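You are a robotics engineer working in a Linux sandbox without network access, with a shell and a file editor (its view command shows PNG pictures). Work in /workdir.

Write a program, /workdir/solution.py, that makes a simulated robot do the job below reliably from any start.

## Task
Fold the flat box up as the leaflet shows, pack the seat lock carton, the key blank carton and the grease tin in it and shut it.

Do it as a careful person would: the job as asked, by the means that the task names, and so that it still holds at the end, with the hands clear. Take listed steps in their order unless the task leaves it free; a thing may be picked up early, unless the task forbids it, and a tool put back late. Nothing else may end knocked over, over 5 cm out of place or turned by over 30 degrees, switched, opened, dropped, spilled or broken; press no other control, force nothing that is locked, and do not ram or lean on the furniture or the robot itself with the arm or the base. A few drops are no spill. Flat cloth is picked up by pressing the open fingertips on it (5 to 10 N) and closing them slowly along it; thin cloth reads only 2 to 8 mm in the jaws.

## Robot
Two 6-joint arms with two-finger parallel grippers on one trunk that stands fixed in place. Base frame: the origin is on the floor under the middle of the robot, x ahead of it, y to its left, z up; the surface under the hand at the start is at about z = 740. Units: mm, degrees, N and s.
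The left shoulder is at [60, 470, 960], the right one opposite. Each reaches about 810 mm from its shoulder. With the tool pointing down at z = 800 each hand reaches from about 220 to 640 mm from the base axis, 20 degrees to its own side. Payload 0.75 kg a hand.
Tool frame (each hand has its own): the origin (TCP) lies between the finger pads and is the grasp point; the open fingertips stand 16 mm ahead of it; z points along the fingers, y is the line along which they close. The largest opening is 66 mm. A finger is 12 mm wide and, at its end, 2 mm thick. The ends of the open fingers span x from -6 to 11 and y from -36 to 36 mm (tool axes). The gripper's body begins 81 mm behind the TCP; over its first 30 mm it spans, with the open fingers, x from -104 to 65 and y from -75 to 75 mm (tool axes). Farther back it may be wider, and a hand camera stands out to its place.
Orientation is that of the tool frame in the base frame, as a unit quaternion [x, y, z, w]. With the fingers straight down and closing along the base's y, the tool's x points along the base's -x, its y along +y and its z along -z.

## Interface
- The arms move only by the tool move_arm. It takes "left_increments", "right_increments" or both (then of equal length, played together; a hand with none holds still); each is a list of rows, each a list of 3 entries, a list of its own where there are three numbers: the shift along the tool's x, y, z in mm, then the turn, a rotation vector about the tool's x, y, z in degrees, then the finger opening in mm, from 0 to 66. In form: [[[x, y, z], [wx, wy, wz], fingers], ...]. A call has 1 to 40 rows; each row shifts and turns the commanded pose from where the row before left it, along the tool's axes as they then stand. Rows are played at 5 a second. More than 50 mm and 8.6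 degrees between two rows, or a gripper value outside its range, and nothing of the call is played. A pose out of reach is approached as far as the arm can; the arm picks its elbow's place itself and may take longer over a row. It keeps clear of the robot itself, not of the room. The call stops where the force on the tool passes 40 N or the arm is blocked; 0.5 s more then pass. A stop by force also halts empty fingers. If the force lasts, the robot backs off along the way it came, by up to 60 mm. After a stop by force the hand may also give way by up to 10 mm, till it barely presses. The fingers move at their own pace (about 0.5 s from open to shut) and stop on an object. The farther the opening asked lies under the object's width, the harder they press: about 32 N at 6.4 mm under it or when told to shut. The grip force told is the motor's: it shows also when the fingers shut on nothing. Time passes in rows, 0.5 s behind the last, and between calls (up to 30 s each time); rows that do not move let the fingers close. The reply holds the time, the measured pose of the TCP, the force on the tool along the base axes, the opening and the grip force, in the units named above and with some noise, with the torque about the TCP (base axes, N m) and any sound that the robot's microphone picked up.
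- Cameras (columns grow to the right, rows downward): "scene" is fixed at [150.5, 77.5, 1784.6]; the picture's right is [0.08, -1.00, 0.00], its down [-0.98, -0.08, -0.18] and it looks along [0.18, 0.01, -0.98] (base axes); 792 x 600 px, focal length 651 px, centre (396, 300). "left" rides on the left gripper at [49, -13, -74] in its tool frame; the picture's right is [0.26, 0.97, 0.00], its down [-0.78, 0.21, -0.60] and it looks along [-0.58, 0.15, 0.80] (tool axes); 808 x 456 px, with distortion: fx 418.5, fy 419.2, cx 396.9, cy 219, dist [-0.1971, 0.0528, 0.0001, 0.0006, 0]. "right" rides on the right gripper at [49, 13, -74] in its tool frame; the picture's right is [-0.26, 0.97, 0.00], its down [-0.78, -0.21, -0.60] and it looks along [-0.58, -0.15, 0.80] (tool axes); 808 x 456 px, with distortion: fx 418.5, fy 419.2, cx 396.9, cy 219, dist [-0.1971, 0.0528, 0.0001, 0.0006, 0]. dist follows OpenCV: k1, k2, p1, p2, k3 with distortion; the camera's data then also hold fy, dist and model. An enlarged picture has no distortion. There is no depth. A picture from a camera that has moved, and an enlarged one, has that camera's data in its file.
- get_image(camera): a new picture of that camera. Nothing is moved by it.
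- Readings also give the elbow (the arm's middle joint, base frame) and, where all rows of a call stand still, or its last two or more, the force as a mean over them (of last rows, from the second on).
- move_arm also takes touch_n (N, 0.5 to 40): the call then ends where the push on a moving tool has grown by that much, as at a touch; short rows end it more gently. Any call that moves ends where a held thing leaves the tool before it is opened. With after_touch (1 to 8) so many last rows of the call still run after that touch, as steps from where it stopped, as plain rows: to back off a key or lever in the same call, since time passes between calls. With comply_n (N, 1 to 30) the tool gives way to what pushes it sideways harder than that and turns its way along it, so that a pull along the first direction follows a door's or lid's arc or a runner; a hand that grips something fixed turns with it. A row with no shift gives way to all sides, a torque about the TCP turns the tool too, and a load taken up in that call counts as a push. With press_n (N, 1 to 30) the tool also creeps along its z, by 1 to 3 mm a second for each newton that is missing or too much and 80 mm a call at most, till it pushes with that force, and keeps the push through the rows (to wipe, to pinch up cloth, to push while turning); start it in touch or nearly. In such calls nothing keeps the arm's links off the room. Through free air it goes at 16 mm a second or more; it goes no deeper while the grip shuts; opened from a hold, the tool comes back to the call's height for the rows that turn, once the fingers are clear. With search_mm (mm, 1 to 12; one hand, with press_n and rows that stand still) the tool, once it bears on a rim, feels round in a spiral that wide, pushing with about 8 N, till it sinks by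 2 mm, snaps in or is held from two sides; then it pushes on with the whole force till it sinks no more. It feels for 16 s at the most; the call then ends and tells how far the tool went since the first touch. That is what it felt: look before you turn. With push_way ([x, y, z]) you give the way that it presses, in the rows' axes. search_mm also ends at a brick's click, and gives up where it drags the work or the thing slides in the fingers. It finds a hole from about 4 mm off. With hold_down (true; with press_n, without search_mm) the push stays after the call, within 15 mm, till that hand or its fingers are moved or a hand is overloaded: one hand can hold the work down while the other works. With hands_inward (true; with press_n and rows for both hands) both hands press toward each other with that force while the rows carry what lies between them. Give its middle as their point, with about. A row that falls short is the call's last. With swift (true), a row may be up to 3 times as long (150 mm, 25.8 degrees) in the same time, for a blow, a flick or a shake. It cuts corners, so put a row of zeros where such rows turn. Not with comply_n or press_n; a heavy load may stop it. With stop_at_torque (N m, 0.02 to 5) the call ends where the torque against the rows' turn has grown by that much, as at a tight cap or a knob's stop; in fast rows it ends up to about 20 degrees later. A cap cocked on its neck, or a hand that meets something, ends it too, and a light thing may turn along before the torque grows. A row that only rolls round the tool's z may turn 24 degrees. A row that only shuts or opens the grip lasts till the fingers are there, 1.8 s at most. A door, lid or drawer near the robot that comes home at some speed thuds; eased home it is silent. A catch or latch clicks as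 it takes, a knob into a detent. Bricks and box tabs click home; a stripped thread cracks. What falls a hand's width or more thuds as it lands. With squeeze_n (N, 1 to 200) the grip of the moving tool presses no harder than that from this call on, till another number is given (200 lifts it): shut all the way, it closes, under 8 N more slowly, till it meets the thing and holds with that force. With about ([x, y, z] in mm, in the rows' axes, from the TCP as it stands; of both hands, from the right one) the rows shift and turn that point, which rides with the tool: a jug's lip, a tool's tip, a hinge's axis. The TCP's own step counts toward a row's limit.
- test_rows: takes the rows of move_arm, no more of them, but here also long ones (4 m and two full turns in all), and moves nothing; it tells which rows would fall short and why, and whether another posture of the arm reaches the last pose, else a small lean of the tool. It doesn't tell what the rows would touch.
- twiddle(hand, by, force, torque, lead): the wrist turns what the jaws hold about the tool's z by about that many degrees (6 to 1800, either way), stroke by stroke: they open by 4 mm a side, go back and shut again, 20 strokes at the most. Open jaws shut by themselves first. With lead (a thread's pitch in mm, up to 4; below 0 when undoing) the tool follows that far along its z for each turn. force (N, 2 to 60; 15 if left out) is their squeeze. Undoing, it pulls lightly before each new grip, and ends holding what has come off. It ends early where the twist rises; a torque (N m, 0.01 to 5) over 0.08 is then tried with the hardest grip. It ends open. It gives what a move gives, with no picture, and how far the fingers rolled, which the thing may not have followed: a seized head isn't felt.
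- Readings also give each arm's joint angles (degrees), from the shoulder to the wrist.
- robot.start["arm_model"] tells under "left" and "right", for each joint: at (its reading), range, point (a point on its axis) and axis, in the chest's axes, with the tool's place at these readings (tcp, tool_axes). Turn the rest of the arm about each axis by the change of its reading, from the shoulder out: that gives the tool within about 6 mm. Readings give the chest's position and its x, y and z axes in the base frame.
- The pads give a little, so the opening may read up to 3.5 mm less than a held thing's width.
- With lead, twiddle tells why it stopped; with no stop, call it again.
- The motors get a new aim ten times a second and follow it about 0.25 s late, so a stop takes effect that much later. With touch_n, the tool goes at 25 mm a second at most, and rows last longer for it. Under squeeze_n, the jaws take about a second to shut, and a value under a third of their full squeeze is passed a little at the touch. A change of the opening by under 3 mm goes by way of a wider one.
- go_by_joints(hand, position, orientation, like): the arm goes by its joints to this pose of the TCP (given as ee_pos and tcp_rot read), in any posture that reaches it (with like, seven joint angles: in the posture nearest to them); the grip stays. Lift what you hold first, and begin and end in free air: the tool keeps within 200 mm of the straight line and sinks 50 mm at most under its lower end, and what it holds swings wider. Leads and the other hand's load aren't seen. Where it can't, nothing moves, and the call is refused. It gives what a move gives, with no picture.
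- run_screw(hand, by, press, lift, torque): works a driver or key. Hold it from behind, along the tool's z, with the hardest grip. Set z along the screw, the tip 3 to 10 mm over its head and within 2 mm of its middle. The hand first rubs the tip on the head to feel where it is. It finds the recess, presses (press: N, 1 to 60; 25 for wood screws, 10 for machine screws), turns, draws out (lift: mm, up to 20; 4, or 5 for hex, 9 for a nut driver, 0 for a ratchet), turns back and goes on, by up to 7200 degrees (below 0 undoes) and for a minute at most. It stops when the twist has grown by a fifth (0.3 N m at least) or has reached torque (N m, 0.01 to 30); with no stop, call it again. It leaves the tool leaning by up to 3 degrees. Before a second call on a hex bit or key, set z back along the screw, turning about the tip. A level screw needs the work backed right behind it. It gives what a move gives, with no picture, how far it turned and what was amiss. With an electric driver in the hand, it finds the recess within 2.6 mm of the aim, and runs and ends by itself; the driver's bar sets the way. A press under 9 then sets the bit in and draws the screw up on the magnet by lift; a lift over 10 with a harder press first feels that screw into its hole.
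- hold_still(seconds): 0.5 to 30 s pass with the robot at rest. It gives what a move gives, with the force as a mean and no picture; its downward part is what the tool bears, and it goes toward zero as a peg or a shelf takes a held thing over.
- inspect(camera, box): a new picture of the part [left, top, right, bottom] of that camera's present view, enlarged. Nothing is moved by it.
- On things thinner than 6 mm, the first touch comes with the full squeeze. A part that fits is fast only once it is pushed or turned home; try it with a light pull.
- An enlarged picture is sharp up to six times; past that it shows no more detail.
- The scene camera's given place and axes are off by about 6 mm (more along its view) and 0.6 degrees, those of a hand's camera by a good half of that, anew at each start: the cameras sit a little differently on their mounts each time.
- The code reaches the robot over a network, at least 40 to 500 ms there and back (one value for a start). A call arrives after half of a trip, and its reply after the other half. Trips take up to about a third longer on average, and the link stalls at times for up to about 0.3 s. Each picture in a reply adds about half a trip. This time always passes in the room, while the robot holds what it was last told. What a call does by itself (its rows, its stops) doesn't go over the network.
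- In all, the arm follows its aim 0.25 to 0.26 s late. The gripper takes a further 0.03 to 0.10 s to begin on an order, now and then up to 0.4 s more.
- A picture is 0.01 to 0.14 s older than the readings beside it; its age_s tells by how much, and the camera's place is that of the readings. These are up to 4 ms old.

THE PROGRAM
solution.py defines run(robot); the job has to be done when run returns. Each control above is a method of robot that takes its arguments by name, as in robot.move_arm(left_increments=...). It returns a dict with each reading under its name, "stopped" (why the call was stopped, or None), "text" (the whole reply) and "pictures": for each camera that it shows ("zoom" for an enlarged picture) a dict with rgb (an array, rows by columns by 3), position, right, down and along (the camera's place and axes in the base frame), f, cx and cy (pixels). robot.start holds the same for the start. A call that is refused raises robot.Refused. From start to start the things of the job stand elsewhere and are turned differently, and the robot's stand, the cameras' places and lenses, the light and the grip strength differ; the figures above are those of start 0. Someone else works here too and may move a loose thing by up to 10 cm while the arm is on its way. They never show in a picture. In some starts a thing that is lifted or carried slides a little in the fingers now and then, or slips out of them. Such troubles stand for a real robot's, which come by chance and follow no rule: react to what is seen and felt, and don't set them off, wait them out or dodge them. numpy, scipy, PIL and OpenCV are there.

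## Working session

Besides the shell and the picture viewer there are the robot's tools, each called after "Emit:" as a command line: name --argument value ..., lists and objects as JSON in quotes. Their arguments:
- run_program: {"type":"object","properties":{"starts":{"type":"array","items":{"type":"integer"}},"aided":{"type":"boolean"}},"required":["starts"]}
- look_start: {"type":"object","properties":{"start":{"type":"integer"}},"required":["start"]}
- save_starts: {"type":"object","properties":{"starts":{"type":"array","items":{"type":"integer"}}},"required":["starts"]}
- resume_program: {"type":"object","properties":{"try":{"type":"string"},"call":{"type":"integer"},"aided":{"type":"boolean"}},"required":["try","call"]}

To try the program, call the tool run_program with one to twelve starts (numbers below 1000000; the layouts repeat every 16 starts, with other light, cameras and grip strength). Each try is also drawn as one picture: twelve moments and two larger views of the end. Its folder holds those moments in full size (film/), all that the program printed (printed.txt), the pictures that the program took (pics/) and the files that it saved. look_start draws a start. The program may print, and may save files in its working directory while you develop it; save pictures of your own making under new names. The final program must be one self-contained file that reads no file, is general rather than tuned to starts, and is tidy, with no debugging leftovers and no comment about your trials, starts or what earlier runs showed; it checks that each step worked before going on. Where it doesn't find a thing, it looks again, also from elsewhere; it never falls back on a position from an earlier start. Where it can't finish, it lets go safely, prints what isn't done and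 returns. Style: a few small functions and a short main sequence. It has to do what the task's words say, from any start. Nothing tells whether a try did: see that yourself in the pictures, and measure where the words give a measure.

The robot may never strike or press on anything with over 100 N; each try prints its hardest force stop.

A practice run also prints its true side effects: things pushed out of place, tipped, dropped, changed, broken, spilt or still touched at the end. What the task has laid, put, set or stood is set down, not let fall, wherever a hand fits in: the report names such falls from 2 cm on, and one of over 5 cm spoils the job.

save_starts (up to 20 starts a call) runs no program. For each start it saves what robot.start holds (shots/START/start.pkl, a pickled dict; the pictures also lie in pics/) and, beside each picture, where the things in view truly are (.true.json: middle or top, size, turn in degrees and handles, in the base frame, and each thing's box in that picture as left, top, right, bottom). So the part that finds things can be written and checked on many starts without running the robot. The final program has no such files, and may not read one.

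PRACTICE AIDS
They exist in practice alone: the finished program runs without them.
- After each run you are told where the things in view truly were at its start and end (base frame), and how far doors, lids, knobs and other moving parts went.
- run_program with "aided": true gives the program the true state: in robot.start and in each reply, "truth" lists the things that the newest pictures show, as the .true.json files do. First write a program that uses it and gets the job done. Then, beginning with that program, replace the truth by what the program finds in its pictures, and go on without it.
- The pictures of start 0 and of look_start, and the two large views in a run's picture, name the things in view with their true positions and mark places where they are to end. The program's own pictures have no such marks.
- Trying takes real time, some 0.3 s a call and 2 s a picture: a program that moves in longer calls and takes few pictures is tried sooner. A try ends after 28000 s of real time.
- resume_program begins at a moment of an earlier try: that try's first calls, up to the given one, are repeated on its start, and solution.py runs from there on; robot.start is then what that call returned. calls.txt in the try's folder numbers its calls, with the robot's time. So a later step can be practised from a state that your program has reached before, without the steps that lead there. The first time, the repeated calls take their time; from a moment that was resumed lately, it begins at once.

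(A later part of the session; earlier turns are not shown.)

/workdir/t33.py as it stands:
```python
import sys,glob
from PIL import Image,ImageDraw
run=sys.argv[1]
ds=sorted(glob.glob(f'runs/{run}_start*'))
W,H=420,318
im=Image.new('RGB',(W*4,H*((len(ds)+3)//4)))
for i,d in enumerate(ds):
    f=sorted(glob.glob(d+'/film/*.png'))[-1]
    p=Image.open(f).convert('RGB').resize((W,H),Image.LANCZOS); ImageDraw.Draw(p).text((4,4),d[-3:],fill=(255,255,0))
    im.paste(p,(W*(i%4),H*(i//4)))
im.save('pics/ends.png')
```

Emit:
run_program --starts '[236,237,238,239,240,241,242,243,244,245,246,247]'

```text
start 236: the program ran to its end; ended at 999 s after 580 calls; force stops 0; side effects: none; picture: runs/091_start236/film.png
truly, at the start (base frame, mm): flat box middle [467.0, -64.0, 741.0], turned 9.0 degrees; seat lock carton middle [446.0, -380.0, 751.0], turned -7.0 degrees; flat box inside top [467.0, -62.0, 743.0], turned 9.0 degrees; key blank carton middle [333.0, -281.0, 749.0], turned 53.0 degrees; grease tin middle [630.0, 241.0, 750.0], turned 174.0 degrees; flat box left lid wing middle [346.0, 103.0, 741.0], turned to 0.0 degrees (shut 90.0, open 0.0); flat box left front ear middle [378.0, -174.0, 741.0], turned to -0.0 degrees (shut 90.0, open 0.0); flat box left back ear middle [349.0, 11.0, 741.0], turned to 0.0 degrees (shut 90.0, open 0.0); flat box inner wall middle [490.0, -208.0, 741.0], turned to 0.0 degrees (shut 90.0, open 0.0); flat box wall top middle [486.0, -182.0, 741.0], turned to -0.0 degrees (shut 90.0, open 0.0); flat box front wall middle [482.0, -155.0, 741.0], turned to -0.0 degrees (shut 90.0, open 0.0); flat box lid middle [439.0, 115.0, 741.0], turned to -0.0 degrees (shut 90.0, open 0.0); flat box left side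 middle [364.0, -80.0, 741.0], turned to -0.0 degrees (shut 90.0, open 0.0); flat box back wall middle [453.0, 28.0, 741.0], turned to -0.0 degrees (shut 90.0, open 0.0); flat box lid flap middle [427.0, 196.0, 741.0], turned to 0.0 degrees (shut 90.0, open 0.0); flat box right front ear middle [586.0, -141.0, 741.0], turned to -0.0 degrees (shut 90.0, open 0.0)
truly, at the end (base frame, mm): flat box middle [387.0, -124.0, 741.0], turned 1.0 degrees; flat box inside top [387.0, -122.0, 743.0], turned 1.0 degrees; flat box wall top middle [388.0, -190.0, 788.0], turned to 91.3 degrees (shut 90.0, open 0.0)
truly, parts that move: flat box left lid wing turns from 90 (shut) to 0 (open) degrees: 0 at the start, 0 to 172 on the way, 91.2 at the end; flat box left front ear turns from 90 (shut) to 0 (open) degrees: -0 at the start, -7.1 to 144.1 on the way, 89.6 at the end; flat box left back ear turns from 90 (shut) to 0 (open) degrees: 0 at the start, -7.1 to 172 on the way, 89.5 at the end; flat box inner wall turns from 90 (shut) to 0 (open) degrees: 0 at the start, -0.4 to 108.2 on the way, 87.8 at the end; flat box wall top turns from 90 (shut) to 0 (open) degrees: -0 at the start, -0 to 109.5 on the way, 91.3 at the end; flat box front wall turns from 90 (shut) to 0 (open) degrees: -0 at the start, -0.1 to 96.6 on the way, 89.4 at the end; flat box lid turns from 90 (shut) to 0 (open) degrees: -0 at the start, -0.4 to 93.1 on the way, 93.1 at the end; flat box left side turns from 90 (shut) to 0 (open) degrees: -0 at the start, -0 to 138.8 on the way, 89.5 at the end
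Packing: missed the seat lock carton
The box is folded, packed and shut.

start 237: the program ran to its end; ended at 1060 s after 690 calls; force stops 0; side effects: none; picture: runs/091_start237/film.png
truly, at the start (base frame, mm): flat box middle [487.0, -47.0, 741.0], turned 11.0 degrees; seat lock carton middle [595.0, -293.0, 751.0], turned -62.0 degrees; flat box inside top [487.0, -45.0, 743.0], turned 11.0 degrees; key blank carton middle [479.0, -297.0, 749.0], turned -114.0 degrees; grease tin middle [583.0, 252.0, 750.0], turned 55.0 degrees; flat box inner wall middle [514.0, -190.0, 741.0], turned to 0.0 degrees (shut 90.0, open 0.0); flat box left front ear middle [402.0, -160.0, 741.0], turned to -0.0 degrees (shut 90.0, open 0.0); flat box wall top middle [509.0, -164.0, 741.0], turned to -0.0 degrees (shut 90.0, open 0.0); flat box front wall middle [504.0, -138.0, 741.0], turned to -0.0 degrees (shut 90.0, open 0.0); flat box left back ear middle [366.0, 24.0, 741.0], turned to 0.0 degrees (shut 90.0, open 0.0); flat box left lid wing middle [359.0, 115.0, 741.0], turned to 0.0 degrees (shut 90.0, open 0.0); flat box left side middle [384.0, -67.0, 741.0], turned to -0.0 degrees (shut 90.0, open 0.0); flat box right front ear middle [608.0, -120.0, 741.0], turned to -0.0 degrees (shut 90.0, open 0.0); flat box lid middle [453.0, 130.0, 741.0], turned to -0.0 degrees (shut 90.0, open 0.0); flat box back wall middle [469.0, 44.0, 741.0], turned to -0.0 degrees (shut 90.0, open 0.0); flat box lid flap middle [437.0, 212.0, 741.0], turned to 0.0 degrees (shut 90.0, open 0.0)
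truly, at the end (base frame, mm): flat box middle [388.0, -3.0, 741.0], turned 0.0 degrees; seat lock carton middle [619.0, -203.0, 751.0], turned -53.0 degrees; flat box inside top [388.0, -1.0, 743.0], turned 0.0 degrees; key blank carton middle [446.0, -366.0, 749.0], turned 180.0 degrees; grease tin middle [583.0, 252.0, 750.0], turned 55.0 degrees; flat box left lid wing middle [311.0, 164.0, 802.0], turned to 90.9 degrees (shut 90.0, open 0.0); flat box lid flap middle [387.0, 233.0, 827.0], turned to 50.8 degrees (shut 90.0, open 0.0); flat box lid middle [388.0, 169.0, 784.0], turned to -0.0 degrees (shut 90.0, open 0.0); flat box wall top middle [389.0, -69.0, 788.0], turned to 91.4 degrees (shut 90.0, open 0.0); flat box left back ear middle [333.0, 62.0, 765.0], turned to 91.9 degrees (shut 90.0, open 0.0); flat box left front ear middle [336.0, -69.0, 765.0], turned to 89.6 degrees (shut 90.0, open 0.0); flat box right lid wing middle [464.0, 165.0, 802.0], turned to 91.0 degrees (shut 90.0, open 0.0); flat box front wall middle [389.0, -72.0, 765.0], turned to 89.4 degrees (shut 90.0, open 0.0); flat box inner wall middle [389.0, -65.0, 765.0], turned to 87.7 degrees (shut 90.0, open 0.0); flat box back wall middle [388.0, 88.0, 751.0], turned to 22.7 degrees (shut 90.0, open 0.0); flat box left side middle [307.0, -3.0, 765.0], turned to 90.0 degrees (shut 90.0, open 0.0)
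truly, parts that move: flat box inner wall turns from 90 (shut) to 0 (open) degrees: 0 at the start, -3.3 to 110.6 on the way, 87.7 at the end; flat box left front ear turns from 90 (shut) to 0 (open) degrees: -0 at the start, -9.2 to 140.1 on the way, 89.6 at the end; flat box wall top turns from 90 (shut) to 0 (open) degrees: -0 at the start, -0 to 107.5 on the way, 91.4 at the end; flat box front wall turns from 90 (shut) to 0 (open) degrees: -0 at the start, -0 to 93.9 on the way, 89.4 at the end; flat box left back ear turns from 90 (shut) to 0 (open) degrees: 0 at the start, -9.2 to 172 on the way, 91.9 at the end; flat box left lid wing turns from 90 (shut) to 0 (open) degrees: 0 at the start, 0 to 172 on the way, 90.9 at the end; flat box left side turns from 90 (shut) to 0 (open) degrees: -0 at the start, -0 to 139.4 on the way, 90 at the end; flat box right front ear turns from 90 (shut) to 0 (open) degrees: -0 at the start, -0.9 to 139.4 on the way, 89.6 at the end
Packing: missed the seat lock carton
Packing: there is no place for the seat lock carton
Packing: there is no place for the seat lock carton
Packing: there is no place for the seat lock carton
Packing: there is no place for the seat lock carton
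Packing: there is no place for the seat lock carton
Packing: there is no place for the seat lock carton
Packing: there is no place for the seat lock carton
Packing: there is no place for the seat lock carton
Packing: there is no place for the seat lock carton
Packing: there is no place for the seat lock carton
Packing: there is no place for the seat lock carton
Not done (the goods do not go into the box): the seat lock carton is not packed, the key blank carton is not packed, the grease tin is not packed, the lid is not shut

start 238: the program ran to its end; ended at 1080 s after 561 calls; force stops 0; side effects: none; picture: runs/091_start238/film.png
truly, at the start (base frame, mm): flat box middle [391.0, 48.0, 741.0], turned 150.0 degrees; seat lock carton middle [327.0, -332.0, 751.0], turned -78.0 degrees; flat box inside top [390.0, 47.0, 743.0], turned 150.0 degrees; key blank carton middle [519.0, -115.0, 749.0], turned -72.0 degrees; grease tin middle [518.0, 287.0, 750.0], turned -100.0 degrees; flat box left lid wing middle [380.0, -158.0, 741.0], turned to 0.0 degrees (shut 90.0, open 0.0); flat box right side middle [300.0, 101.0, 741.0], turned to 0.0 degrees (shut 90.0, open 0.0); flat box right front ear middle [348.0, 183.0, 741.0], turned to -0.0 degrees (shut 90.0, open 0.0); flat box lid middle [299.0, -107.0, 741.0], turned to -0.0 degrees (shut 90.0, open 0.0); flat box left back ear middle [435.0, -84.0, 741.0], turned to 0.0 degrees (shut 90.0, open 0.0); flat box front wall middle [437.0, 128.0, 741.0], turned to -0.0 degrees (shut 90.0, open 0.0); flat box lid flap middle [258.0, -179.0, 741.0], turned to 0.0 degrees (shut 90.0, open 0.0); flat box right back ear middle [253.0, 22.0, 741.0], turned to 0.0 degrees (shut 90.0,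 open 0.0); flat box wall top middle [451.0, 152.0, 741.0], turned to -0.0 degrees (shut 90.0, open 0.0); flat box back wall middle [344.0, -32.0, 741.0], turned to -0.0 degrees (shut 90.0, open 0.0); flat box inner wall middle [464.0, 174.0, 741.0], turned to 0.0 degrees (shut 90.0, open 0.0)
truly, at the end (base frame, mm): flat box middle [383.0, 126.0, 741.0], turned 179.0 degrees; flat box inside top [383.0, 124.0, 743.0], turned 179.0 degrees; flat box wall top middle [383.0, 192.0, 789.0], turned to 89.7 degrees (shut 90.0, open 0.0)
truly, parts that move: flat box left lid wing turns from 90 (shut) to 0 (open) degrees: 0 at the start, 0 to 172 on the way, 91.6 at the end; flat box right side turns from 90 (shut) to 0 (open) degrees: 0 at the start, 0 to 136.7 on the way, 89.5 at the end; flat box right front ear turns from 90 (shut) to 0 (open) degrees: -0 at the start, -3.7 to 144.2 on the way, 89.6 at the end; flat box lid turns from 90 (shut) to 0 (open) degrees: -0 at the start, -0.7 to 92.5 on the way, 92.5 at the end; flat box left back ear turns from 90 (shut) to 0 (open) degrees: 0 at the start, -2.3 to 172 on the way, 89.4 at the end; flat box front wall turns from 90 (shut) to 0 (open) degrees: -0 at the start, -0 to 96.1 on the way, 89.4 at the end; flat box lid flap turns from 90 (shut) to 0 (open) degrees: 0 at the start, 0 to 115.7 on the way, 87 at the end; flat box right back ear turns from 90 (shut) to 0 (open) degrees: 0 at the start, -3.7 to 172 on the way, 89.4 at the end
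The box is folded, packed and shut.

start 239: the program ran to its end; ended at 1026 s after 601 calls; force stops 0; side effects: none; picture: runs/091_start239/film.png
truly, at the start (base frame, mm): flat box middle [404.0, 43.0, 741.0], turned 9.0 degrees; seat lock carton middle [365.0, -289.0, 751.0], turned -85.0 degrees; flat box inside top [404.0, 44.0, 743.0], turned 9.0 degrees; key blank carton middle [642.0, -293.0, 749.0], turned 166.0 degrees; grease tin middle [339.0, 400.0, 750.0], turned 98.0 degrees; flat box inner wall middle [426.0, -102.0, 741.0], turned to 0.0 degrees (shut 90.0, open 0.0); flat box wall top middle [422.0, -76.0, 741.0], turned to -0.0 degrees (shut 90.0, open 0.0); flat box left front ear middle [315.0, -67.0, 741.0], turned to -0.0 degrees (shut 90.0, open 0.0); flat box front wall middle [418.0, -49.0, 741.0], turned to -0.0 degrees (shut 90.0, open 0.0); flat box right front ear middle [523.0, -35.0, 741.0], turned to -0.0 degrees (shut 90.0, open 0.0); flat box left side middle [300.0, 27.0, 741.0], turned to 0.0 degrees (shut 90.0, open 0.0); flat box left back ear middle [287.0, 118.0, 741.0], turned to 0.0 degrees (shut 90.0, open 0.0); flat box left lid wing middle [283.0, 210.0, 741.0], turned to 0.0 degrees (shut 90.0, open 0.0); flat box back wall middle [391.0, 135.0, 741.0], turned to -0.0 degrees (shut 90.0, open 0.0); flat box right side middle [508.0, 59.0, 741.0], turned to -0.0 degrees (shut 90.0, open 0.0); flat box lid middle [377.0, 221.0, 741.0], turned to -0.0 degrees (shut 90.0, open 0.0)
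truly, at the end (base frame, mm): flat box middle [385.0, -118.0, 741.0], turned 1.0 degrees; flat box inside top [385.0, -116.0, 743.0], turned 1.0 degrees; flat box wall top middle [386.0, -184.0, 788.0], turned to 90.8 degrees (shut 90.0, open 0.0)
truly, parts that move: flat box inner wall turns from 90 (shut) to 0 (open) degrees: 0 at the start, 0 to 110 on the way, 88.3 at the end; flat box wall top turns from 90 (shut) to 0 (open) degrees: -0 at the start, -0 to 107.9 on the way, 90.8 at the end; flat box left front ear turns from 90 (shut) to 0 (open) degrees: -0 at the start, -7.1 to 142.7 on the way, 89.6 at the end; flat box front wall turns from 90 (shut) to 0 (open) degrees: -0 at the start, -0 to 98.7 on the way, 89.4 at the end; flat box right front ear turns from 90 (shut) to 0 (open) degrees: -0 at the start, -2 to 139.6 on the way, 89.6 at the end; flat box left side turns from 90 (shut) to 0 (open) degrees: 0 at the start, 0 to 138.7 on the way, 89.7 at the end; flat box left back ear turns from 90 (shut) to 0 (open) degrees: 0 at the start, -7.1 to 172 on the way, 89.8 at the end; flat box left lid wing turns from 90 (shut) to 0 (open) degrees: 0 at the start, 0 to 172 on the way, 90.5 at the end
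Putting the seat lock carton aside: missed the seat lock carton
Packing: stopped in row 10 (left hand): the held thing left the tool; the commanded pose is now the measured one
The box is folded, packed and shut.

start 240: the program ran to its end; ended at 1136 s after 565 calls; force stops 0; side effects: none; picture: runs/091_start240/film.png
truly, at the start (base frame, mm): flat box middle [374.0, 86.0, 741.0], turned 9.0 degrees; seat lock carton middle [328.0, -273.0, 751.0], turned -96.0 degrees; flat box inside top [374.0, 88.0, 743.0], turned 9.0 degrees; key blank carton middle [487.0, -121.0, 749.0], turned 166.0 degrees; grease tin middle [357.0, 450.0, 750.0], turned -23.0 degrees; flat box inner wall middle [397.0, -58.0, 741.0], turned to 0.0 degrees (shut 90.0, open 0.0); flat box wall top middle [393.0, -32.0, 741.0], turned to -0.0 degrees (shut 90.0, open 0.0); flat box left front ear middle [285.0, -24.0, 741.0], turned to -0.0 degrees (shut 90.0, open 0.0); flat box front wall middle [389.0, -5.0, 741.0], turned to -0.0 degrees (shut 90.0, open 0.0); flat box lid middle [345.0, 264.0, 741.0], turned to 0.0 degrees (shut 90.0, open 0.0); flat box back wall middle [359.0, 178.0, 741.0], turned to -0.0 degrees (shut 90.0, open 0.0); flat box left lid wing middle [251.0, 252.0, 741.0], turned to 0.0 degrees (shut 90.0, open 0.0); flat box right lid wing middle [438.0, 282.0, 741.0], turned to 0.0 degrees (shut 90.0, open 0.0); flat box left back ear middle [255.0, 161.0, 741.0], turned to 0.0 degrees (shut 90.0, open 0.0); flat box left side middle [270.0, 70.0, 741.0], turned to -0.0 degrees (shut 90.0, open 0.0); flat box lid flap middle [332.0, 346.0, 741.0], turned to 0.0 degrees (shut 90.0, open 0.0)
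truly, at the end (base frame, mm): flat box middle [386.0, -122.0, 741.0], turned 1.0 degrees; flat box inside top [386.0, -121.0, 743.0], turned 1.0 degrees; flat box wall top middle [387.0, -188.0, 788.0], turned to 91.0 degrees (shut 90.0, open 0.0)
truly, parts that move: flat box inner wall turns from 90 (shut) to 0 (open) degrees: 0 at the start, 0 to 105.4 on the way, 88.1 at the end; flat box wall top turns from 90 (shut) to 0 (open) degrees: -0 at the start, -0.2 to 111.3 on the way, 91 at the end; flat box left front ear turns from 90 (shut) to 0 (open) degrees: -0 at the start, -6.7 to 142.8 on the way, 89.6 at the end; flat box front wall turns from 90 (shut) to 0 (open) degrees: -0 at the start, -0 to 95.9 on the way, 89.4 at the end; flat box lid turns from 90 (shut) to 0 (open) degrees: 0 at the start, -0.9 to 92.2 on the way, 92 at the end; flat box back wall turns from 90 (shut) to 0 (open) degrees: -0 at the start, -0.6 to 90.6 on the way, 87.5 at the end; flat box left lid wing turns from 90 (shut) to 0 (open) degrees: 0 at the start, 0 to 172 on the way, 91.7 at the end; flat box right lid wing turns from 90 (shut) to 0 (open) degrees: 0 at the start, 0 to 172 on the way, 91.7 at the end
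The box is folded, packed and shut.

start 241: the program ran to its end; ended at 486 s after 270 calls; force stops 1, the hardest at 40 N; side effects: none; picture: runs/091_start241/film.png
truly, at the start (base frame, mm): flat box middle [426.0, -125.0, 741.0], turned 18.0 degrees; seat lock carton middle [430.0, -390.0, 751.0], turned 62.0 degrees; flat box inside top [425.0, -124.0, 743.0], turned 18.0 degrees; key blank carton middle [536.0, -360.0, 749.0], turned 70.0 degrees; grease tin middle [473.0, 241.0, 750.0], turned -93.0 degrees; flat box left front ear middle [354.0, -248.0, 741.0], turned to -0.0 degrees (shut 90.0, open 0.0); flat box lid middle [371.0, 46.0, 741.0], turned to -0.0 degrees (shut 90.0, open 0.0); flat box wall top middle [462.0, -239.0, 741.0], turned to -0.0 degrees (shut 90.0, open 0.0); flat box inner wall middle [470.0, -265.0, 741.0], turned to 0.0 degrees (shut 90.0, open 0.0); flat box back wall middle [398.0, -37.0, 741.0], turned to -0.0 degrees (shut 90.0, open 0.0); flat box front wall middle [454.0, -214.0, 741.0], turned to -0.0 degrees (shut 90.0, open 0.0); flat box left lid wing middle [280.0, 21.0, 741.0], turned to 0.0 degrees (shut 90.0, open 0.0); flat box left back ear middle [298.0, -69.0, 741.0], turned to 0.0 degrees (shut 90.0, open 0.0); flat box left side middle [326.0, -157.0, 741.0], turned to 0.0 degrees (shut 90.0, open 0.0); flat box lid flap middle [346.0, 125.0, 741.0], turned to 0.0 degrees (shut 90.0, open 0.0); flat box right lid wing middle [461.0, 78.0, 741.0], turned to 0.0 degrees (shut 90.0, open 0.0)
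truly, at the end (base frame, mm): flat box middle [389.0, 16.0, 741.0], turned 2.0 degrees; seat lock carton middle [430.0, -390.0, 751.0], turned 62.0 degrees; flat box inside top [389.0, 18.0, 743.0], turned 2.0 degrees; key blank carton middle [536.0, -360.0, 749.0], turned 70.0 degrees; grease tin middle [508.0, 306.0, 750.0], turned -93.0 degrees; flat box wall top middle [391.0, -50.0, 789.0], turned to 78.2 degrees (shut 90.0, open 0.0); flat box inner wall middle [391.0, -46.0, 767.0], turned to 100.8 degrees (shut 90.0, open 0.0); flat box front wall middle [391.0, -53.0, 765.0], turned to 89.5 degrees (shut 90.0, open 0.0); flat box right front ear middle [444.0, -48.0, 765.0], turned to 89.6 degrees (shut 90.0, open 0.0); flat box left front ear middle [339.0, -52.0, 765.0], turned to 89.6 degrees (shut 90.0, open 0.0); flat box right side middle [470.0, 19.0, 765.0], turned to 89.8 degrees (shut 90.0, open 0.0); flat box left side middle [307.0, 13.0, 765.0], turned to 90.2 degrees (shut 90.0, open 0.0); flat box left back ear middle [332.0, 80.0, 765.0], turned to 88.7 degrees (shut 90.0, open 0.0); flat box right back ear middle [441.0, 85.0, 765.0], turned to 87.2 degrees (shut 90.0, open 0.0); flat box back wall middle [385.0, 109.0, 742.0], turned to 0.1 degrees (shut 90.0, open 0.0); flat box lid middle [382.0, 196.0, 742.0], turned to -0.1 degrees (shut 90.0, open 0.0)
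truly, parts that move: flat box left front ear turns from 90 (shut) to 0 (open) degrees: -0 at the start, -8.9 to 141.2 on the way, 89.6 at the end; flat box lid turns from 90 (shut) to 0 (open) degrees: -0 at the start, -0.2 to 0.7 on the way, -0.1 at the end; flat box wall top turns from 90 (shut) to 0 (open) degrees: -0 at the start, -0 to 108.6 on the way, 78.2 at the end; flat box inner wall turns from 90 (shut) to 0 (open) degrees: 0 at the start, -0.7 to 110.9 on the way, 100.8 at the end; flat box back wall turns from 90 (shut) to 0 (open) degrees: -0 at the start, -0.2 to 1.1 on the way, 0.1 at the end; flat box front wall turns from 90 (shut) to 0 (open) degrees: -0 at the start, -0 to 96.3 on the way, 89.5 at the end; flat box left lid wing turns from 90 (shut) to 0 (open) degrees: 0 at the start, 0 to 0.5 on the way, 0.4 at the end; flat box left back ear turns from 90 (shut) to 0 (open) degrees: 0 at the start, -8.9 to 171.4 on the way, 88.7 at the end
Folding the front: stopped in row 22 (right hand): the force on the tool passed its limit at 40 N (the readings are from after the stop); the commanded pose is now the measured one
Not done (it found no way there; nothing moved): the box is not folded, the seat lock carton is not packed, the key blank carton is not packed, the grease tin is not packed, the lid is not shut

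start 242: the program ran to its end; ended at 952 s after 573 calls; force stops 0; side effects: none; picture: runs/091_start242/film.png
truly, at the start (base frame, mm): flat box middle [489.0, -12.0, 741.0], turned -8.0 degrees; seat lock carton middle [318.0, -81.0, 751.0], turned -90.0 degrees; flat box inside top [489.0, -10.0, 743.0], turned -8.0 degrees; key blank carton middle [385.0, -316.0, 749.0], turned -42.0 degrees; grease tin middle [425.0, 429.0, 750.0], turned -164.0 degrees; flat box left front ear middle [372.0, -92.0, 741.0], turned to -0.0 degrees (shut 90.0, open 0.0); flat box inner wall middle [469.0, -157.0, 741.0], turned to 0.0 degrees (shut 90.0, open 0.0); flat box left lid wing middle [420.0, 183.0, 741.0], turned to 0.0 degrees (shut 90.0, open 0.0); flat box wall top middle [473.0, -130.0, 741.0], turned to -0.0 degrees (shut 90.0, open 0.0); flat box front wall middle [476.0, -104.0, 741.0], turned to -0.0 degrees (shut 90.0, open 0.0); flat box left back ear middle [397.0, 94.0, 741.0], turned to 0.0 degrees (shut 90.0, open 0.0); flat box lid middle [513.0, 167.0, 741.0], turned to -0.0 degrees (shut 90.0, open 0.0); flat box lid flap middle [524.0, 249.0, 741.0], turned to 0.0 degrees (shut 90.0, open 0.0); flat box back wall middle [501.0, 80.0, 741.0], turned to -0.0 degrees (shut 90.0, open 0.0); flat box left side middle [385.0, 2.0, 741.0], turned to -0.0 degrees (shut 90.0, open 0.0); flat box right front ear middle [580.0, -120.0, 741.0], turned to -0.0 degrees (shut 90.0, open 0.0)
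truly, at the end (base frame, mm): flat box middle [389.0, -119.0, 741.0], turned 1.0 degrees; flat box inside top [389.0, -118.0, 743.0], turned 1.0 degrees; flat box wall top middle [390.0, -185.0, 789.0], turned to 90.3 degrees (shut 90.0, open 0.0)
truly, parts that move: flat box left front ear turns from 90 (shut) to 0 (open) degrees: -0 at the start, -4.8 to 142.9 on the way, 89.6 at the end; flat box inner wall turns from 90 (shut) to 0 (open) degrees: 0 at the start, -0.5 to 110.7 on the way, 88.9 at the end; flat box left lid wing turns from 90 (shut) to 0 (open) degrees: 0 at the start, 0 to 172 on the way, 90.5 at the end; flat box wall top turns from 90 (shut) to 0 (open) degrees: -0 at the start, -0 to 108.4 on the way, 90.3 at the end; flat box front wall turns from 90 (shut) to 0 (open) degrees: -0 at the start, -0 to 99.1 on the way, 89.4 at the end; flat box left back ear turns from 90 (shut) to 0 (open) degrees: 0 at the start, -4.8 to 172 on the way, 90 at the end; flat box lid turns from 90 (shut) to 0 (open) degrees: -0 at the start, -0.7 to 92.3 on the way, 92.3 at the end; flat box lid flap turns from 90 (shut) to 0 (open) degrees: 0 at the start, 0 to 128.3 on the way, 87.2 at the end
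The box is folded, packed and shut.

start 243: the program ran to its end; ended at 1046 s after 559 calls; force stops 0; side effects: none; picture: runs/091_start243/film.png
truly, at the start (base frame, mm): flat box middle [321.0, -175.0, 741.0], turned 22.0 degrees; seat lock carton middle [345.0, -441.0, 751.0], turned -65.0 degrees; flat box inside top [321.0, -173.0, 743.0], turned 22.0 degrees; key blank carton middle [498.0, -306.0, 749.0], turned -10.0 degrees; grease tin middle [380.0, 153.0, 750.0], turned -76.0 degrees; flat box lid middle [253.0, -8.0, 741.0], turned to -0.0 degrees (shut 90.0, open 0.0); flat box back wall middle [286.0, -89.0, 741.0], turned to -0.0 degrees (shut 90.0, open 0.0); flat box right lid wing middle [340.0, 31.0, 741.0], turned to 0.0 degrees (shut 90.0, open 0.0); flat box right back ear middle [384.0, -49.0, 741.0], turned to 0.0 degrees (shut 90.0, open 0.0); flat box left lid wing middle [164.0, -41.0, 741.0], turned to 0.0 degrees (shut 90.0, open 0.0); flat box lid flap middle [222.0, 69.0, 741.0], turned to 0.0 degrees (shut 90.0, open 0.0); flat box left back ear middle [189.0, -129.0, 741.0], turned to 0.0 degrees (shut 90.0, open 0.0); flat box right side middle [419.0, -135.0, 741.0], turned to -0.0 degrees (shut 90.0, open 0.0); flat box left side middle [224.0, -214.0, 741.0], turned to -0.0 degrees (shut 90.0, open 0.0); flat box front wall middle [356.0, -260.0, 741.0], turned to -0.0 degrees (shut 90.0, open 0.0); flat box right front ear middle [454.0, -223.0, 741.0], turned to -0.0 degrees (shut 90.0, open 0.0)
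truly, at the end (base frame, mm): flat box middle [385.0, -114.0, 741.0], turned 2.0 degrees; flat box wall top middle [387.0, -180.0, 789.0], turned to 90.2 degrees (shut 90.0, open 0.0)
truly, parts that move: flat box lid turns from 90 (shut) to 0 (open) degrees: -0 at the start, -0.7 to 92 on the way, 91.7 at the end; flat box back wall turns from 90 (shut) to 0 (open) degrees: -0 at the start, -0.6 to 90.6 on the way, 87.5 at the end; flat box right lid wing turns from 90 (shut) to 0 (open) degrees: 0 at the start, 0 to 172 on the way, 91.5 at the end; flat box right back ear turns from 90 (shut) to 0 (open) degrees: 0 at the start, -1.4 to 172 on the way, 91.4 at the end; flat box left lid wing turns from 90 (shut) to 0 (open) degrees: 0 at the start, 0 to 172 on the way, 91.5 at the end; flat box lid flap turns from 90 (shut) to 0 (open) degrees: 0 at the start, 0 to 122.7 on the way, 87.8 at the end; flat box left back ear turns from 90 (shut) to 0 (open) degrees: 0 at the start, -5.7 to 172 on the way, 91.4 at the end; flat box right side turns from 90 (shut) to 0 (open) degrees: -0 at the start, -0 to 134.8 on the way, 89.5 at the end
The box is folded, packed and shut.

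start 244: the program ran to its end; ended at 989 s after 541 calls; force stops 0; side effects: none; picture: runs/091_start244/film.png
truly, at the start (base frame, mm): flat box middle [469.0, 28.0, 741.0], turned 172.0 degrees; seat lock carton middle [511.0, -390.0, 751.0], turned 124.0 degrees; flat box inside top [469.0, 27.0, 743.0], turned 172.0 degrees; key blank carton middle [296.0, -505.0, 749.0], turned -92.0 degrees; grease tin middle [436.0, 266.0, 750.0], turned 140.0 degrees; flat box lid flap middle [433.0, -232.0, 741.0], turned to 0.0 degrees (shut 90.0, open 0.0); flat box right lid wing middle [350.0, -140.0, 741.0], turned to 0.0 degrees (shut 90.0, open 0.0); flat box lid middle [444.0, -150.0, 741.0], turned to 0.0 degrees (shut 90.0, open 0.0); flat box left lid wing middle [537.0, -166.0, 741.0], turned to 0.0 degrees (shut 90.0, open 0.0); flat box back wall middle [456.0, -64.0, 741.0], turned to -0.0 degrees (shut 90.0, open 0.0); flat box right back ear middle [352.0, -48.0, 741.0], turned to 0.0 degrees (shut 90.0, open 0.0); flat box right side middle [365.0, 43.0, 741.0], turned to -0.0 degrees (shut 90.0, open 0.0); flat box left back ear middle [560.0, -78.0, 741.0], turned to 0.0 degrees (shut 90.0, open 0.0); flat box right front ear middle [378.0, 137.0, 741.0], turned to -0.0 degrees (shut 90.0, open 0.0); box leaflet middle [704.0, -213.0, 873.0], turned -92.0 degrees; flat box front wall middle [482.0, 120.0, 741.0], turned to -0.0 degrees (shut 90.0, open 0.0)
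truly, at the end (base frame, mm): flat box middle [388.0, 119.0, 741.0], turned 179.0 degrees; flat box inside top [388.0, 117.0, 743.0], turned 179.0 degrees; flat box wall top middle [389.0, 185.0, 788.0], turned to 90.7 degrees (shut 90.0, open 0.0)
truly, parts that move: flat box lid flap turns from 90 (shut) to 0 (open) degrees: 0 at the start, 0 to 121.2 on the way, 87.2 at the end; flat box right lid wing turns from 90 (shut) to 0 (open) degrees: 0 at the start, 0 to 172 on the way, 90.9 at the end; flat box lid turns from 90 (shut) to 0 (open) degrees: 0 at the start, -0.9 to 93 on the way, 93 at the end; flat box left lid wing turns from 90 (shut) to 0 (open) degrees: 0 at the start, 0 to 172 on the way, 91.1 at the end; flat box back wall turns from 90 (shut) to 0 (open) degrees: -0 at the start, -0.6 to 90.6 on the way, 90 at the end; flat box right back ear turns from 90 (shut) to 0 (open) degrees: 0 at the start, -6.9 to 172 on the way, 89.6 at the end; flat box right side turns from 90 (shut) to 0 (open) degrees: -0 at the start, -0 to 138.6 on the way, 89.5 at the end; flat box left back ear turns from 90 (shut) to 0 (open) degrees: 0 at the start, -1.4 to 172 on the way, 89.6 at the end
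The box is folded, packed and shut.

start 245: the program ran to its end; ended at 1101 s after 597 calls; force stops 0; side effects: none; picture: runs/091_start245/film.png
truly, at the start (base frame, mm): flat box middle [475.0, 20.0, 741.0], turned -14.0 degrees; seat lock carton middle [443.0, -217.0, 751.0], turned -175.0 degrees; flat box inside top [475.0, 22.0, 743.0], turned -14.0 degrees; key blank carton middle [463.0, -324.0, 749.0], turned -7.0 degrees; grease tin middle [669.0, 399.0, 750.0], turned 157.0 degrees; flat box left back ear middle [395.0, 135.0, 741.0], turned to 0.0 degrees (shut 90.0, open 0.0); flat box left side middle [373.0, 46.0, 741.0], turned to -0.0 degrees (shut 90.0, open 0.0); flat box left lid wing middle [428.0, 221.0, 741.0], turned to 0.0 degrees (shut 90.0, open 0.0); flat box back wall middle [497.0, 110.0, 741.0], turned to -0.0 degrees (shut 90.0, open 0.0); flat box left front ear middle [350.0, -46.0, 741.0], turned to -0.0 degrees (shut 90.0, open 0.0); flat box inner wall middle [439.0, -121.0, 741.0], turned to 0.0 degrees (shut 90.0, open 0.0); flat box wall top middle [445.0, -96.0, 741.0], turned to -0.0 degrees (shut 90.0, open 0.0); flat box lid middle [519.0, 195.0, 741.0], turned to -0.0 degrees (shut 90.0, open 0.0); flat box front wall middle [452.0, -70.0, 741.0], turned to -0.0 degrees (shut 90.0, open 0.0); flat box right front ear middle [553.0, -97.0, 741.0], turned to -0.0 degrees (shut 90.0, open 0.0); flat box lid flap middle [539.0, 275.0, 741.0], turned to 0.0 degrees (shut 90.0, open 0.0)
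truly, at the end (base frame, mm): flat box middle [397.0, -119.0, 741.0], turned 0.0 degrees; flat box inside top [397.0, -117.0, 743.0], turned 0.0 degrees; flat box wall top middle [396.0, -185.0, 788.0], turned to 90.6 degrees (shut 90.0, open 0.0)
truly, parts that move: flat box left back ear turns from 90 (shut) to 0 (open) degrees: 0 at the start, -6.9 to 172 on the way, 91 at the end; flat box left side turns from 90 (shut) to 0 (open) degrees: -0 at the start, -0 to 138.6 on the way, 90.5 at the end; flat box left lid wing turns from 90 (shut) to 0 (open) degrees: 0 at the start, -0.1 to 172 on the way, 90.8 at the end; flat box back wall turns from 90 (shut) to 0 (open) degrees: -0 at the start, -0.6 to 90.6 on the way, 87.4 at the end; flat box left front ear turns from 90 (shut) to 0 (open) degrees: -0 at the start, -6.9 to 144.2 on the way, 89.6 at the end; flat box inner wall turns from 90 (shut) to 0 (open) degrees: 0 at the start, 0 to 110 on the way, 88.5 at the end; flat box wall top turns from 90 (shut) to 0 (open) degrees: -0 at the start, -0 to 109.5 on the way, 90.6 at the end; flat box lid turns from 90 (shut) to 0 (open) degrees: -0 at the start, -1 to 92.2 on the way, 91.4 at the end
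The box is folded, packed and shut.

start 246: the program ran to its end; ended at 937 s after 563 calls; force stops 0; side effects: none; picture: runs/091_start246/film.png
truly, at the start (base frame, mm): flat box middle [356.0, 26.0, 741.0], turned -11.0 degrees; seat lock carton middle [365.0, -203.0, 751.0], turned 169.0 degrees; flat box inside top [357.0, 28.0, 743.0], turned -11.0 degrees; key blank carton middle [348.0, -367.0, 749.0], turned -113.0 degrees; grease tin middle [466.0, 359.0, 750.0], turned 173.0 degrees; flat box back wall middle [374.0, 117.0, 741.0], turned to -0.0 degrees (shut 90.0, open 0.0); flat box inner wall middle [328.0, -118.0, 741.0], turned to 0.0 degrees (shut 90.0, open 0.0); flat box left back ear middle [271.0, 137.0, 741.0], turned to 0.0 degrees (shut 90.0, open 0.0); flat box left side middle [253.0, 46.0, 741.0], turned to -0.0 degrees (shut 90.0, open 0.0); flat box wall top middle [333.0, -92.0, 741.0], turned to -0.0 degrees (shut 90.0, open 0.0); flat box right front ear middle [441.0, -87.0, 741.0], turned to -0.0 degrees (shut 90.0, open 0.0); flat box front wall middle [339.0, -65.0, 741.0], turned to -0.0 degrees (shut 90.0, open 0.0); flat box lid middle [391.0, 203.0, 741.0], turned to 0.0 degrees (shut 90.0, open 0.0); flat box right back ear middle [477.0, 96.0, 741.0], turned to 0.0 degrees (shut 90.0, open 0.0); flat box right side middle [460.0, 6.0, 741.0], turned to -0.0 degrees (shut 90.0, open 0.0); flat box left lid wing middle [299.0, 224.0, 741.0], turned to 0.0 degrees (shut 90.0, open 0.0)
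truly, at the end (base frame, mm): flat box middle [383.0, -121.0, 741.0], turned 1.0 degrees; flat box wall top middle [384.0, -187.0, 788.0], turned to 91.7 degrees (shut 90.0, open 0.0)
truly, parts that move: flat box back wall turns from 90 (shut) to 0 (open) degrees: -0 at the start, -0.6 to 90.6 on the way, 87.4 at the end; flat box inner wall turns from 90 (shut) to 0 (open) degrees: 0 at the start, 0 to 99.8 on the way, 87.4 at the end; flat box left back ear turns from 90 (shut) to 0 (open) degrees: 0 at the start, -7.1 to 172 on the way, 90.4 at the end; flat box left side turns from 90 (shut) to 0 (open) degrees: -0 at the start, -0 to 138.8 on the way, 89.7 at the end; flat box wall top turns from 90 (shut) to 0 (open) degrees: -0 at the start, -0 to 109.8 on the way, 91.7 at the end; flat box right front ear turns from 90 (shut) to 0 (open) degrees: -0 at the start, -1.8 to 138.7 on the way, 89.6 at the end; flat box front wall turns from 90 (shut) to 0 (open) degrees: -0 at the start, -0.1 to 97.6 on the way, 89.4 at the end; flat box lid turns from 90 (shut) to 0 (open) degrees: 0 at the start, -0.9 to 92.2 on the way, 92.1 at the end
The box is folded, packed and shut.

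start 247: the program ran to its end; ended at 1191 s after 560 calls; force stops 0; side effects: none; picture: runs/091_start247/film.png
truly, at the start (base frame, mm): flat box middle [390.0, -153.0, 741.0], turned -3.0 degrees; seat lock carton middle [603.0, -414.0, 751.0], turned -55.0 degrees; flat box inside top [390.0, -152.0, 743.0], turned -3.0 degrees; key blank carton middle [385.0, -519.0, 749.0], turned 137.0 degrees; grease tin middle [312.0, 196.0, 750.0], turned -135.0 degrees; flat box left lid wing middle [303.0, 34.0, 741.0], turned to 0.0 degrees (shut 90.0, open 0.0); flat box left back ear middle [289.0, -57.0, 741.0], turned to 0.0 degrees (shut 90.0, open 0.0); flat box lid middle [398.0, 27.0, 741.0], turned to 0.0 degrees (shut 90.0, open 0.0); flat box inner wall middle [383.0, -299.0, 741.0], turned to 0.0 degrees (shut 90.0, open 0.0); flat box back wall middle [394.0, -61.0, 741.0], turned to -0.0 degrees (shut 90.0, open 0.0); flat box wall top middle [385.0, -273.0, 741.0], turned to -0.0 degrees (shut 90.0, open 0.0); flat box lid flap middle [401.0, 109.0, 741.0], turned to 0.0 degrees (shut 90.0, open 0.0); flat box left side middle [285.0, -149.0, 741.0], turned to -0.0 degrees (shut 90.0, open 0.0); flat box front wall middle [386.0, -246.0, 741.0], turned to -0.0 degrees (shut 90.0, open 0.0); flat box left front ear middle [281.0, -244.0, 741.0], turned to -0.0 degrees (shut 90.0, open 0.0); flat box right front ear middle [491.0, -253.0, 741.0], turned to -0.0 degrees (shut 90.0, open 0.0)
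truly, at the end (base frame, mm): flat box middle [383.0, -122.0, 741.0], turned 0.0 degrees; flat box inside top [383.0, -121.0, 743.0], turned 0.0 degrees; flat box wall top middle [383.0, -188.0, 789.0], turned to 88.2 degrees (shut 90.0, open 0.0)
truly, parts that move: flat box left lid wing turns from 90 (shut) to 0 (open) degrees: 0 at the start, 0 to 172 on the way, 92.5 at the end; flat box left back ear turns from 90 (shut) to 0 (open) degrees: 0 at the start, -6.7 to 172 on the way, 92.2 at the end; flat box lid turns from 90 (shut) to 0 (open) degrees: 0 at the start, -0.5 to 93 on the way, 93 at the end; flat box inner wall turns from 90 (shut) to 0 (open) degrees: 0 at the start, 0 to 110.4 on the way, 90.9 at the end; flat box back wall turns from 90 (shut) to 0 (open) degrees: -0 at the start, -0.6 to 90.6 on the way, 89.9 at the end; flat box wall top turns from 90 (shut) to 0 (open) degrees: -0 at the start, -0 to 108.7 on the way, 88.2 at the end; flat box lid flap turns from 90 (shut) to 0 (open) degrees: 0 at the start, 0 to 138.4 on the way, 87.1 at the end; flat box left side turns from 90 (shut) to 0 (open) degrees: -0 at the start, -0 to 138.5 on the way, 89.6 at the end
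The box is folded, packed and shut.
```

```bash
cd /workdir; python3 t33.py 091; tail -22 runs/091_start241/calls.txt | tr '\n' ';'; echo; sed -n 215,300p solution.py
```

```text
248 450.6 s move_arm;249 452.4 s move_arm;250 452.5 s inspect;251 452.8 s get_image;252 457.3 s move_arm;253 459.1 s move_arm;254 461.6 s move_arm;255 462.6 s move_arm;256 464.1 s move_arm;257 465.4 s move_arm;258 466.6 s move_arm;259 468.2 s move_arm;260 469.8 s move_arm;261 471.3 s move_arm;262 472.9 s move_arm;263 478.2 s move_arm;264 479.4 s move_arm;265 480.7 s move_arm;266 481.9 s move_arm;267 483.4 s move_arm;268 484.5 s move_arm;269 485.8 s move_arm;
    return [{arm: [(turn(-spin * k / count) @ shift / count).tolist(), (spin / count).tolist(), arm.opening]
             for arm, (shift, spin) in moves.items()} for k in range(count)]


class Rig:
    """The robot's two arms, moved by their true poses in the base frame."""

    def __init__(self, robot):
        self.robot, self.reading = robot, robot.start
        self.arms = [Arm(name, robot.start) for name in ("left", "right")]
        self.clicks = 0

    def ask(self, control, **arguments):
        """Calls one of the robot's controls, and counts the clicks that were heard."""
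        reply = control(**arguments)
        self.clicks += "".join(re.findall("heard: .*", reply["text"])).count("click")
        return reply

    def send_rows(self, rows, **options):
        """Plays rows for some arms. Tells why they were stopped; both arms are then commanded to where they are."""
        increments = {arm.name + "_increments": [row[arm] for row in rows] for arm in rows[0]}
        self.reading = self.ask(self.robot.move_arm, **increments, **options)
        stop = self.reading["stopped"] or ("out of reach" in self.reading["text"] and "out of reach")
        for arm in self.arms if stop else ():
            arm.adopt(self.reading)
        return stop

    def play(self, paths, carrying=False):
        """Moves arms along lists of ways, together. Card that lets go of a finger is no reason to give up."""
        for arm, ways in paths.items():
            if arm.margin(ways) < 0:
                raise Setback(f"out of the {arm.name} arm's reach")
        length = max(len(ways) for ways in paths.values())
        steps = [{arm: ways[min(i, len(ways) - 1)] for arm, ways in paths.items()} for i in range(length)]
        rows = [(i, row) for i, step in enumerate(steps) for row in rows_for(step)]
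        for first in range(0, len(rows), 40):
            ends = {arm: arm.way for arm in self.arms}
            stop = self.send_rows([row for _, row in rows[first:first + 40]])
            if stop and (carrying or "held thing" not in stop):
                raise Setback(stop)
            if stop:
                row = first + int(re.search(r"stopped in row (\d+)", self.reading["text"]).group(1))
                rest = steps[rows[min(row, len(rows) - 1)][0]:]
                return self.play({arm: [step.get(arm, ends[arm]) for step in rest] for arm in self.arms})

    def glide(self, paths, carrying=False):
        """Moves through free air, which also shows how the joints follow."""
        self.play(paths, carrying)
        for arm in paths:
            arm.learn(self.reading)

    def resume(self, arm):
        """Lets the arm go by its joints to its commanded pose, from which its next rows are then counted."""
        place, axes = arm.commanded
        posture = np.insert(arm.joints * [-arm.side, 1, 1, -arm.side, 1, -arm.side], 2, 0)  # as the robot counts it
        self.reading = self.ask(self.robot.go_by_joints, hand=arm.name, like=posture.tolist(),
                                position=place.tolist(), orientation=Rotation.from_matrix(axes).as_quat().tolist())
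        arm.heading, arm.unsure = np.zeros(6), False

    def go(self, arm, way, step=22):
        self.glide({arm: line(arm.way, way, step)})

    def travel(self, arm, way, height=130, carrying=False, up=Z):
        """Up, across and down to a pose, slowly at the end."""
        self.glide({arm: route(arm.way, way.moved(40 * (up - Z)), height)}, carrying)
        self.glide({arm: line(arm.way, way.moved(12 * up), 20) + [way.moved(5 * up), way]}, carrying)

    def grip(self, arm, width, squeeze=200):
        """Moves only the fingers, and tells the opening that they come to."""
        arm.way, arm.opening = arm.way._replace(width=width), width
        self.send_rows([{arm: [[0, 0, 0], [0, 0, 0], width]}], squeeze_n=squeeze)
        return self.reading[arm.name + "_width"]


# ------------------------------------------------------------------------------------------------- the box
# Box axes: the origin is on the table under the middle of the base, x points away from the robot and y
# toward the lid. With the lid on the robot's right they are a mirror image, and the arms swap roles.

CARD = 2.8
SIDES = {"far": 1, "near": -1}


class Panel(NamedTuple):
    parent: str
    pivot: tuple
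    axis: np.ndarray
```

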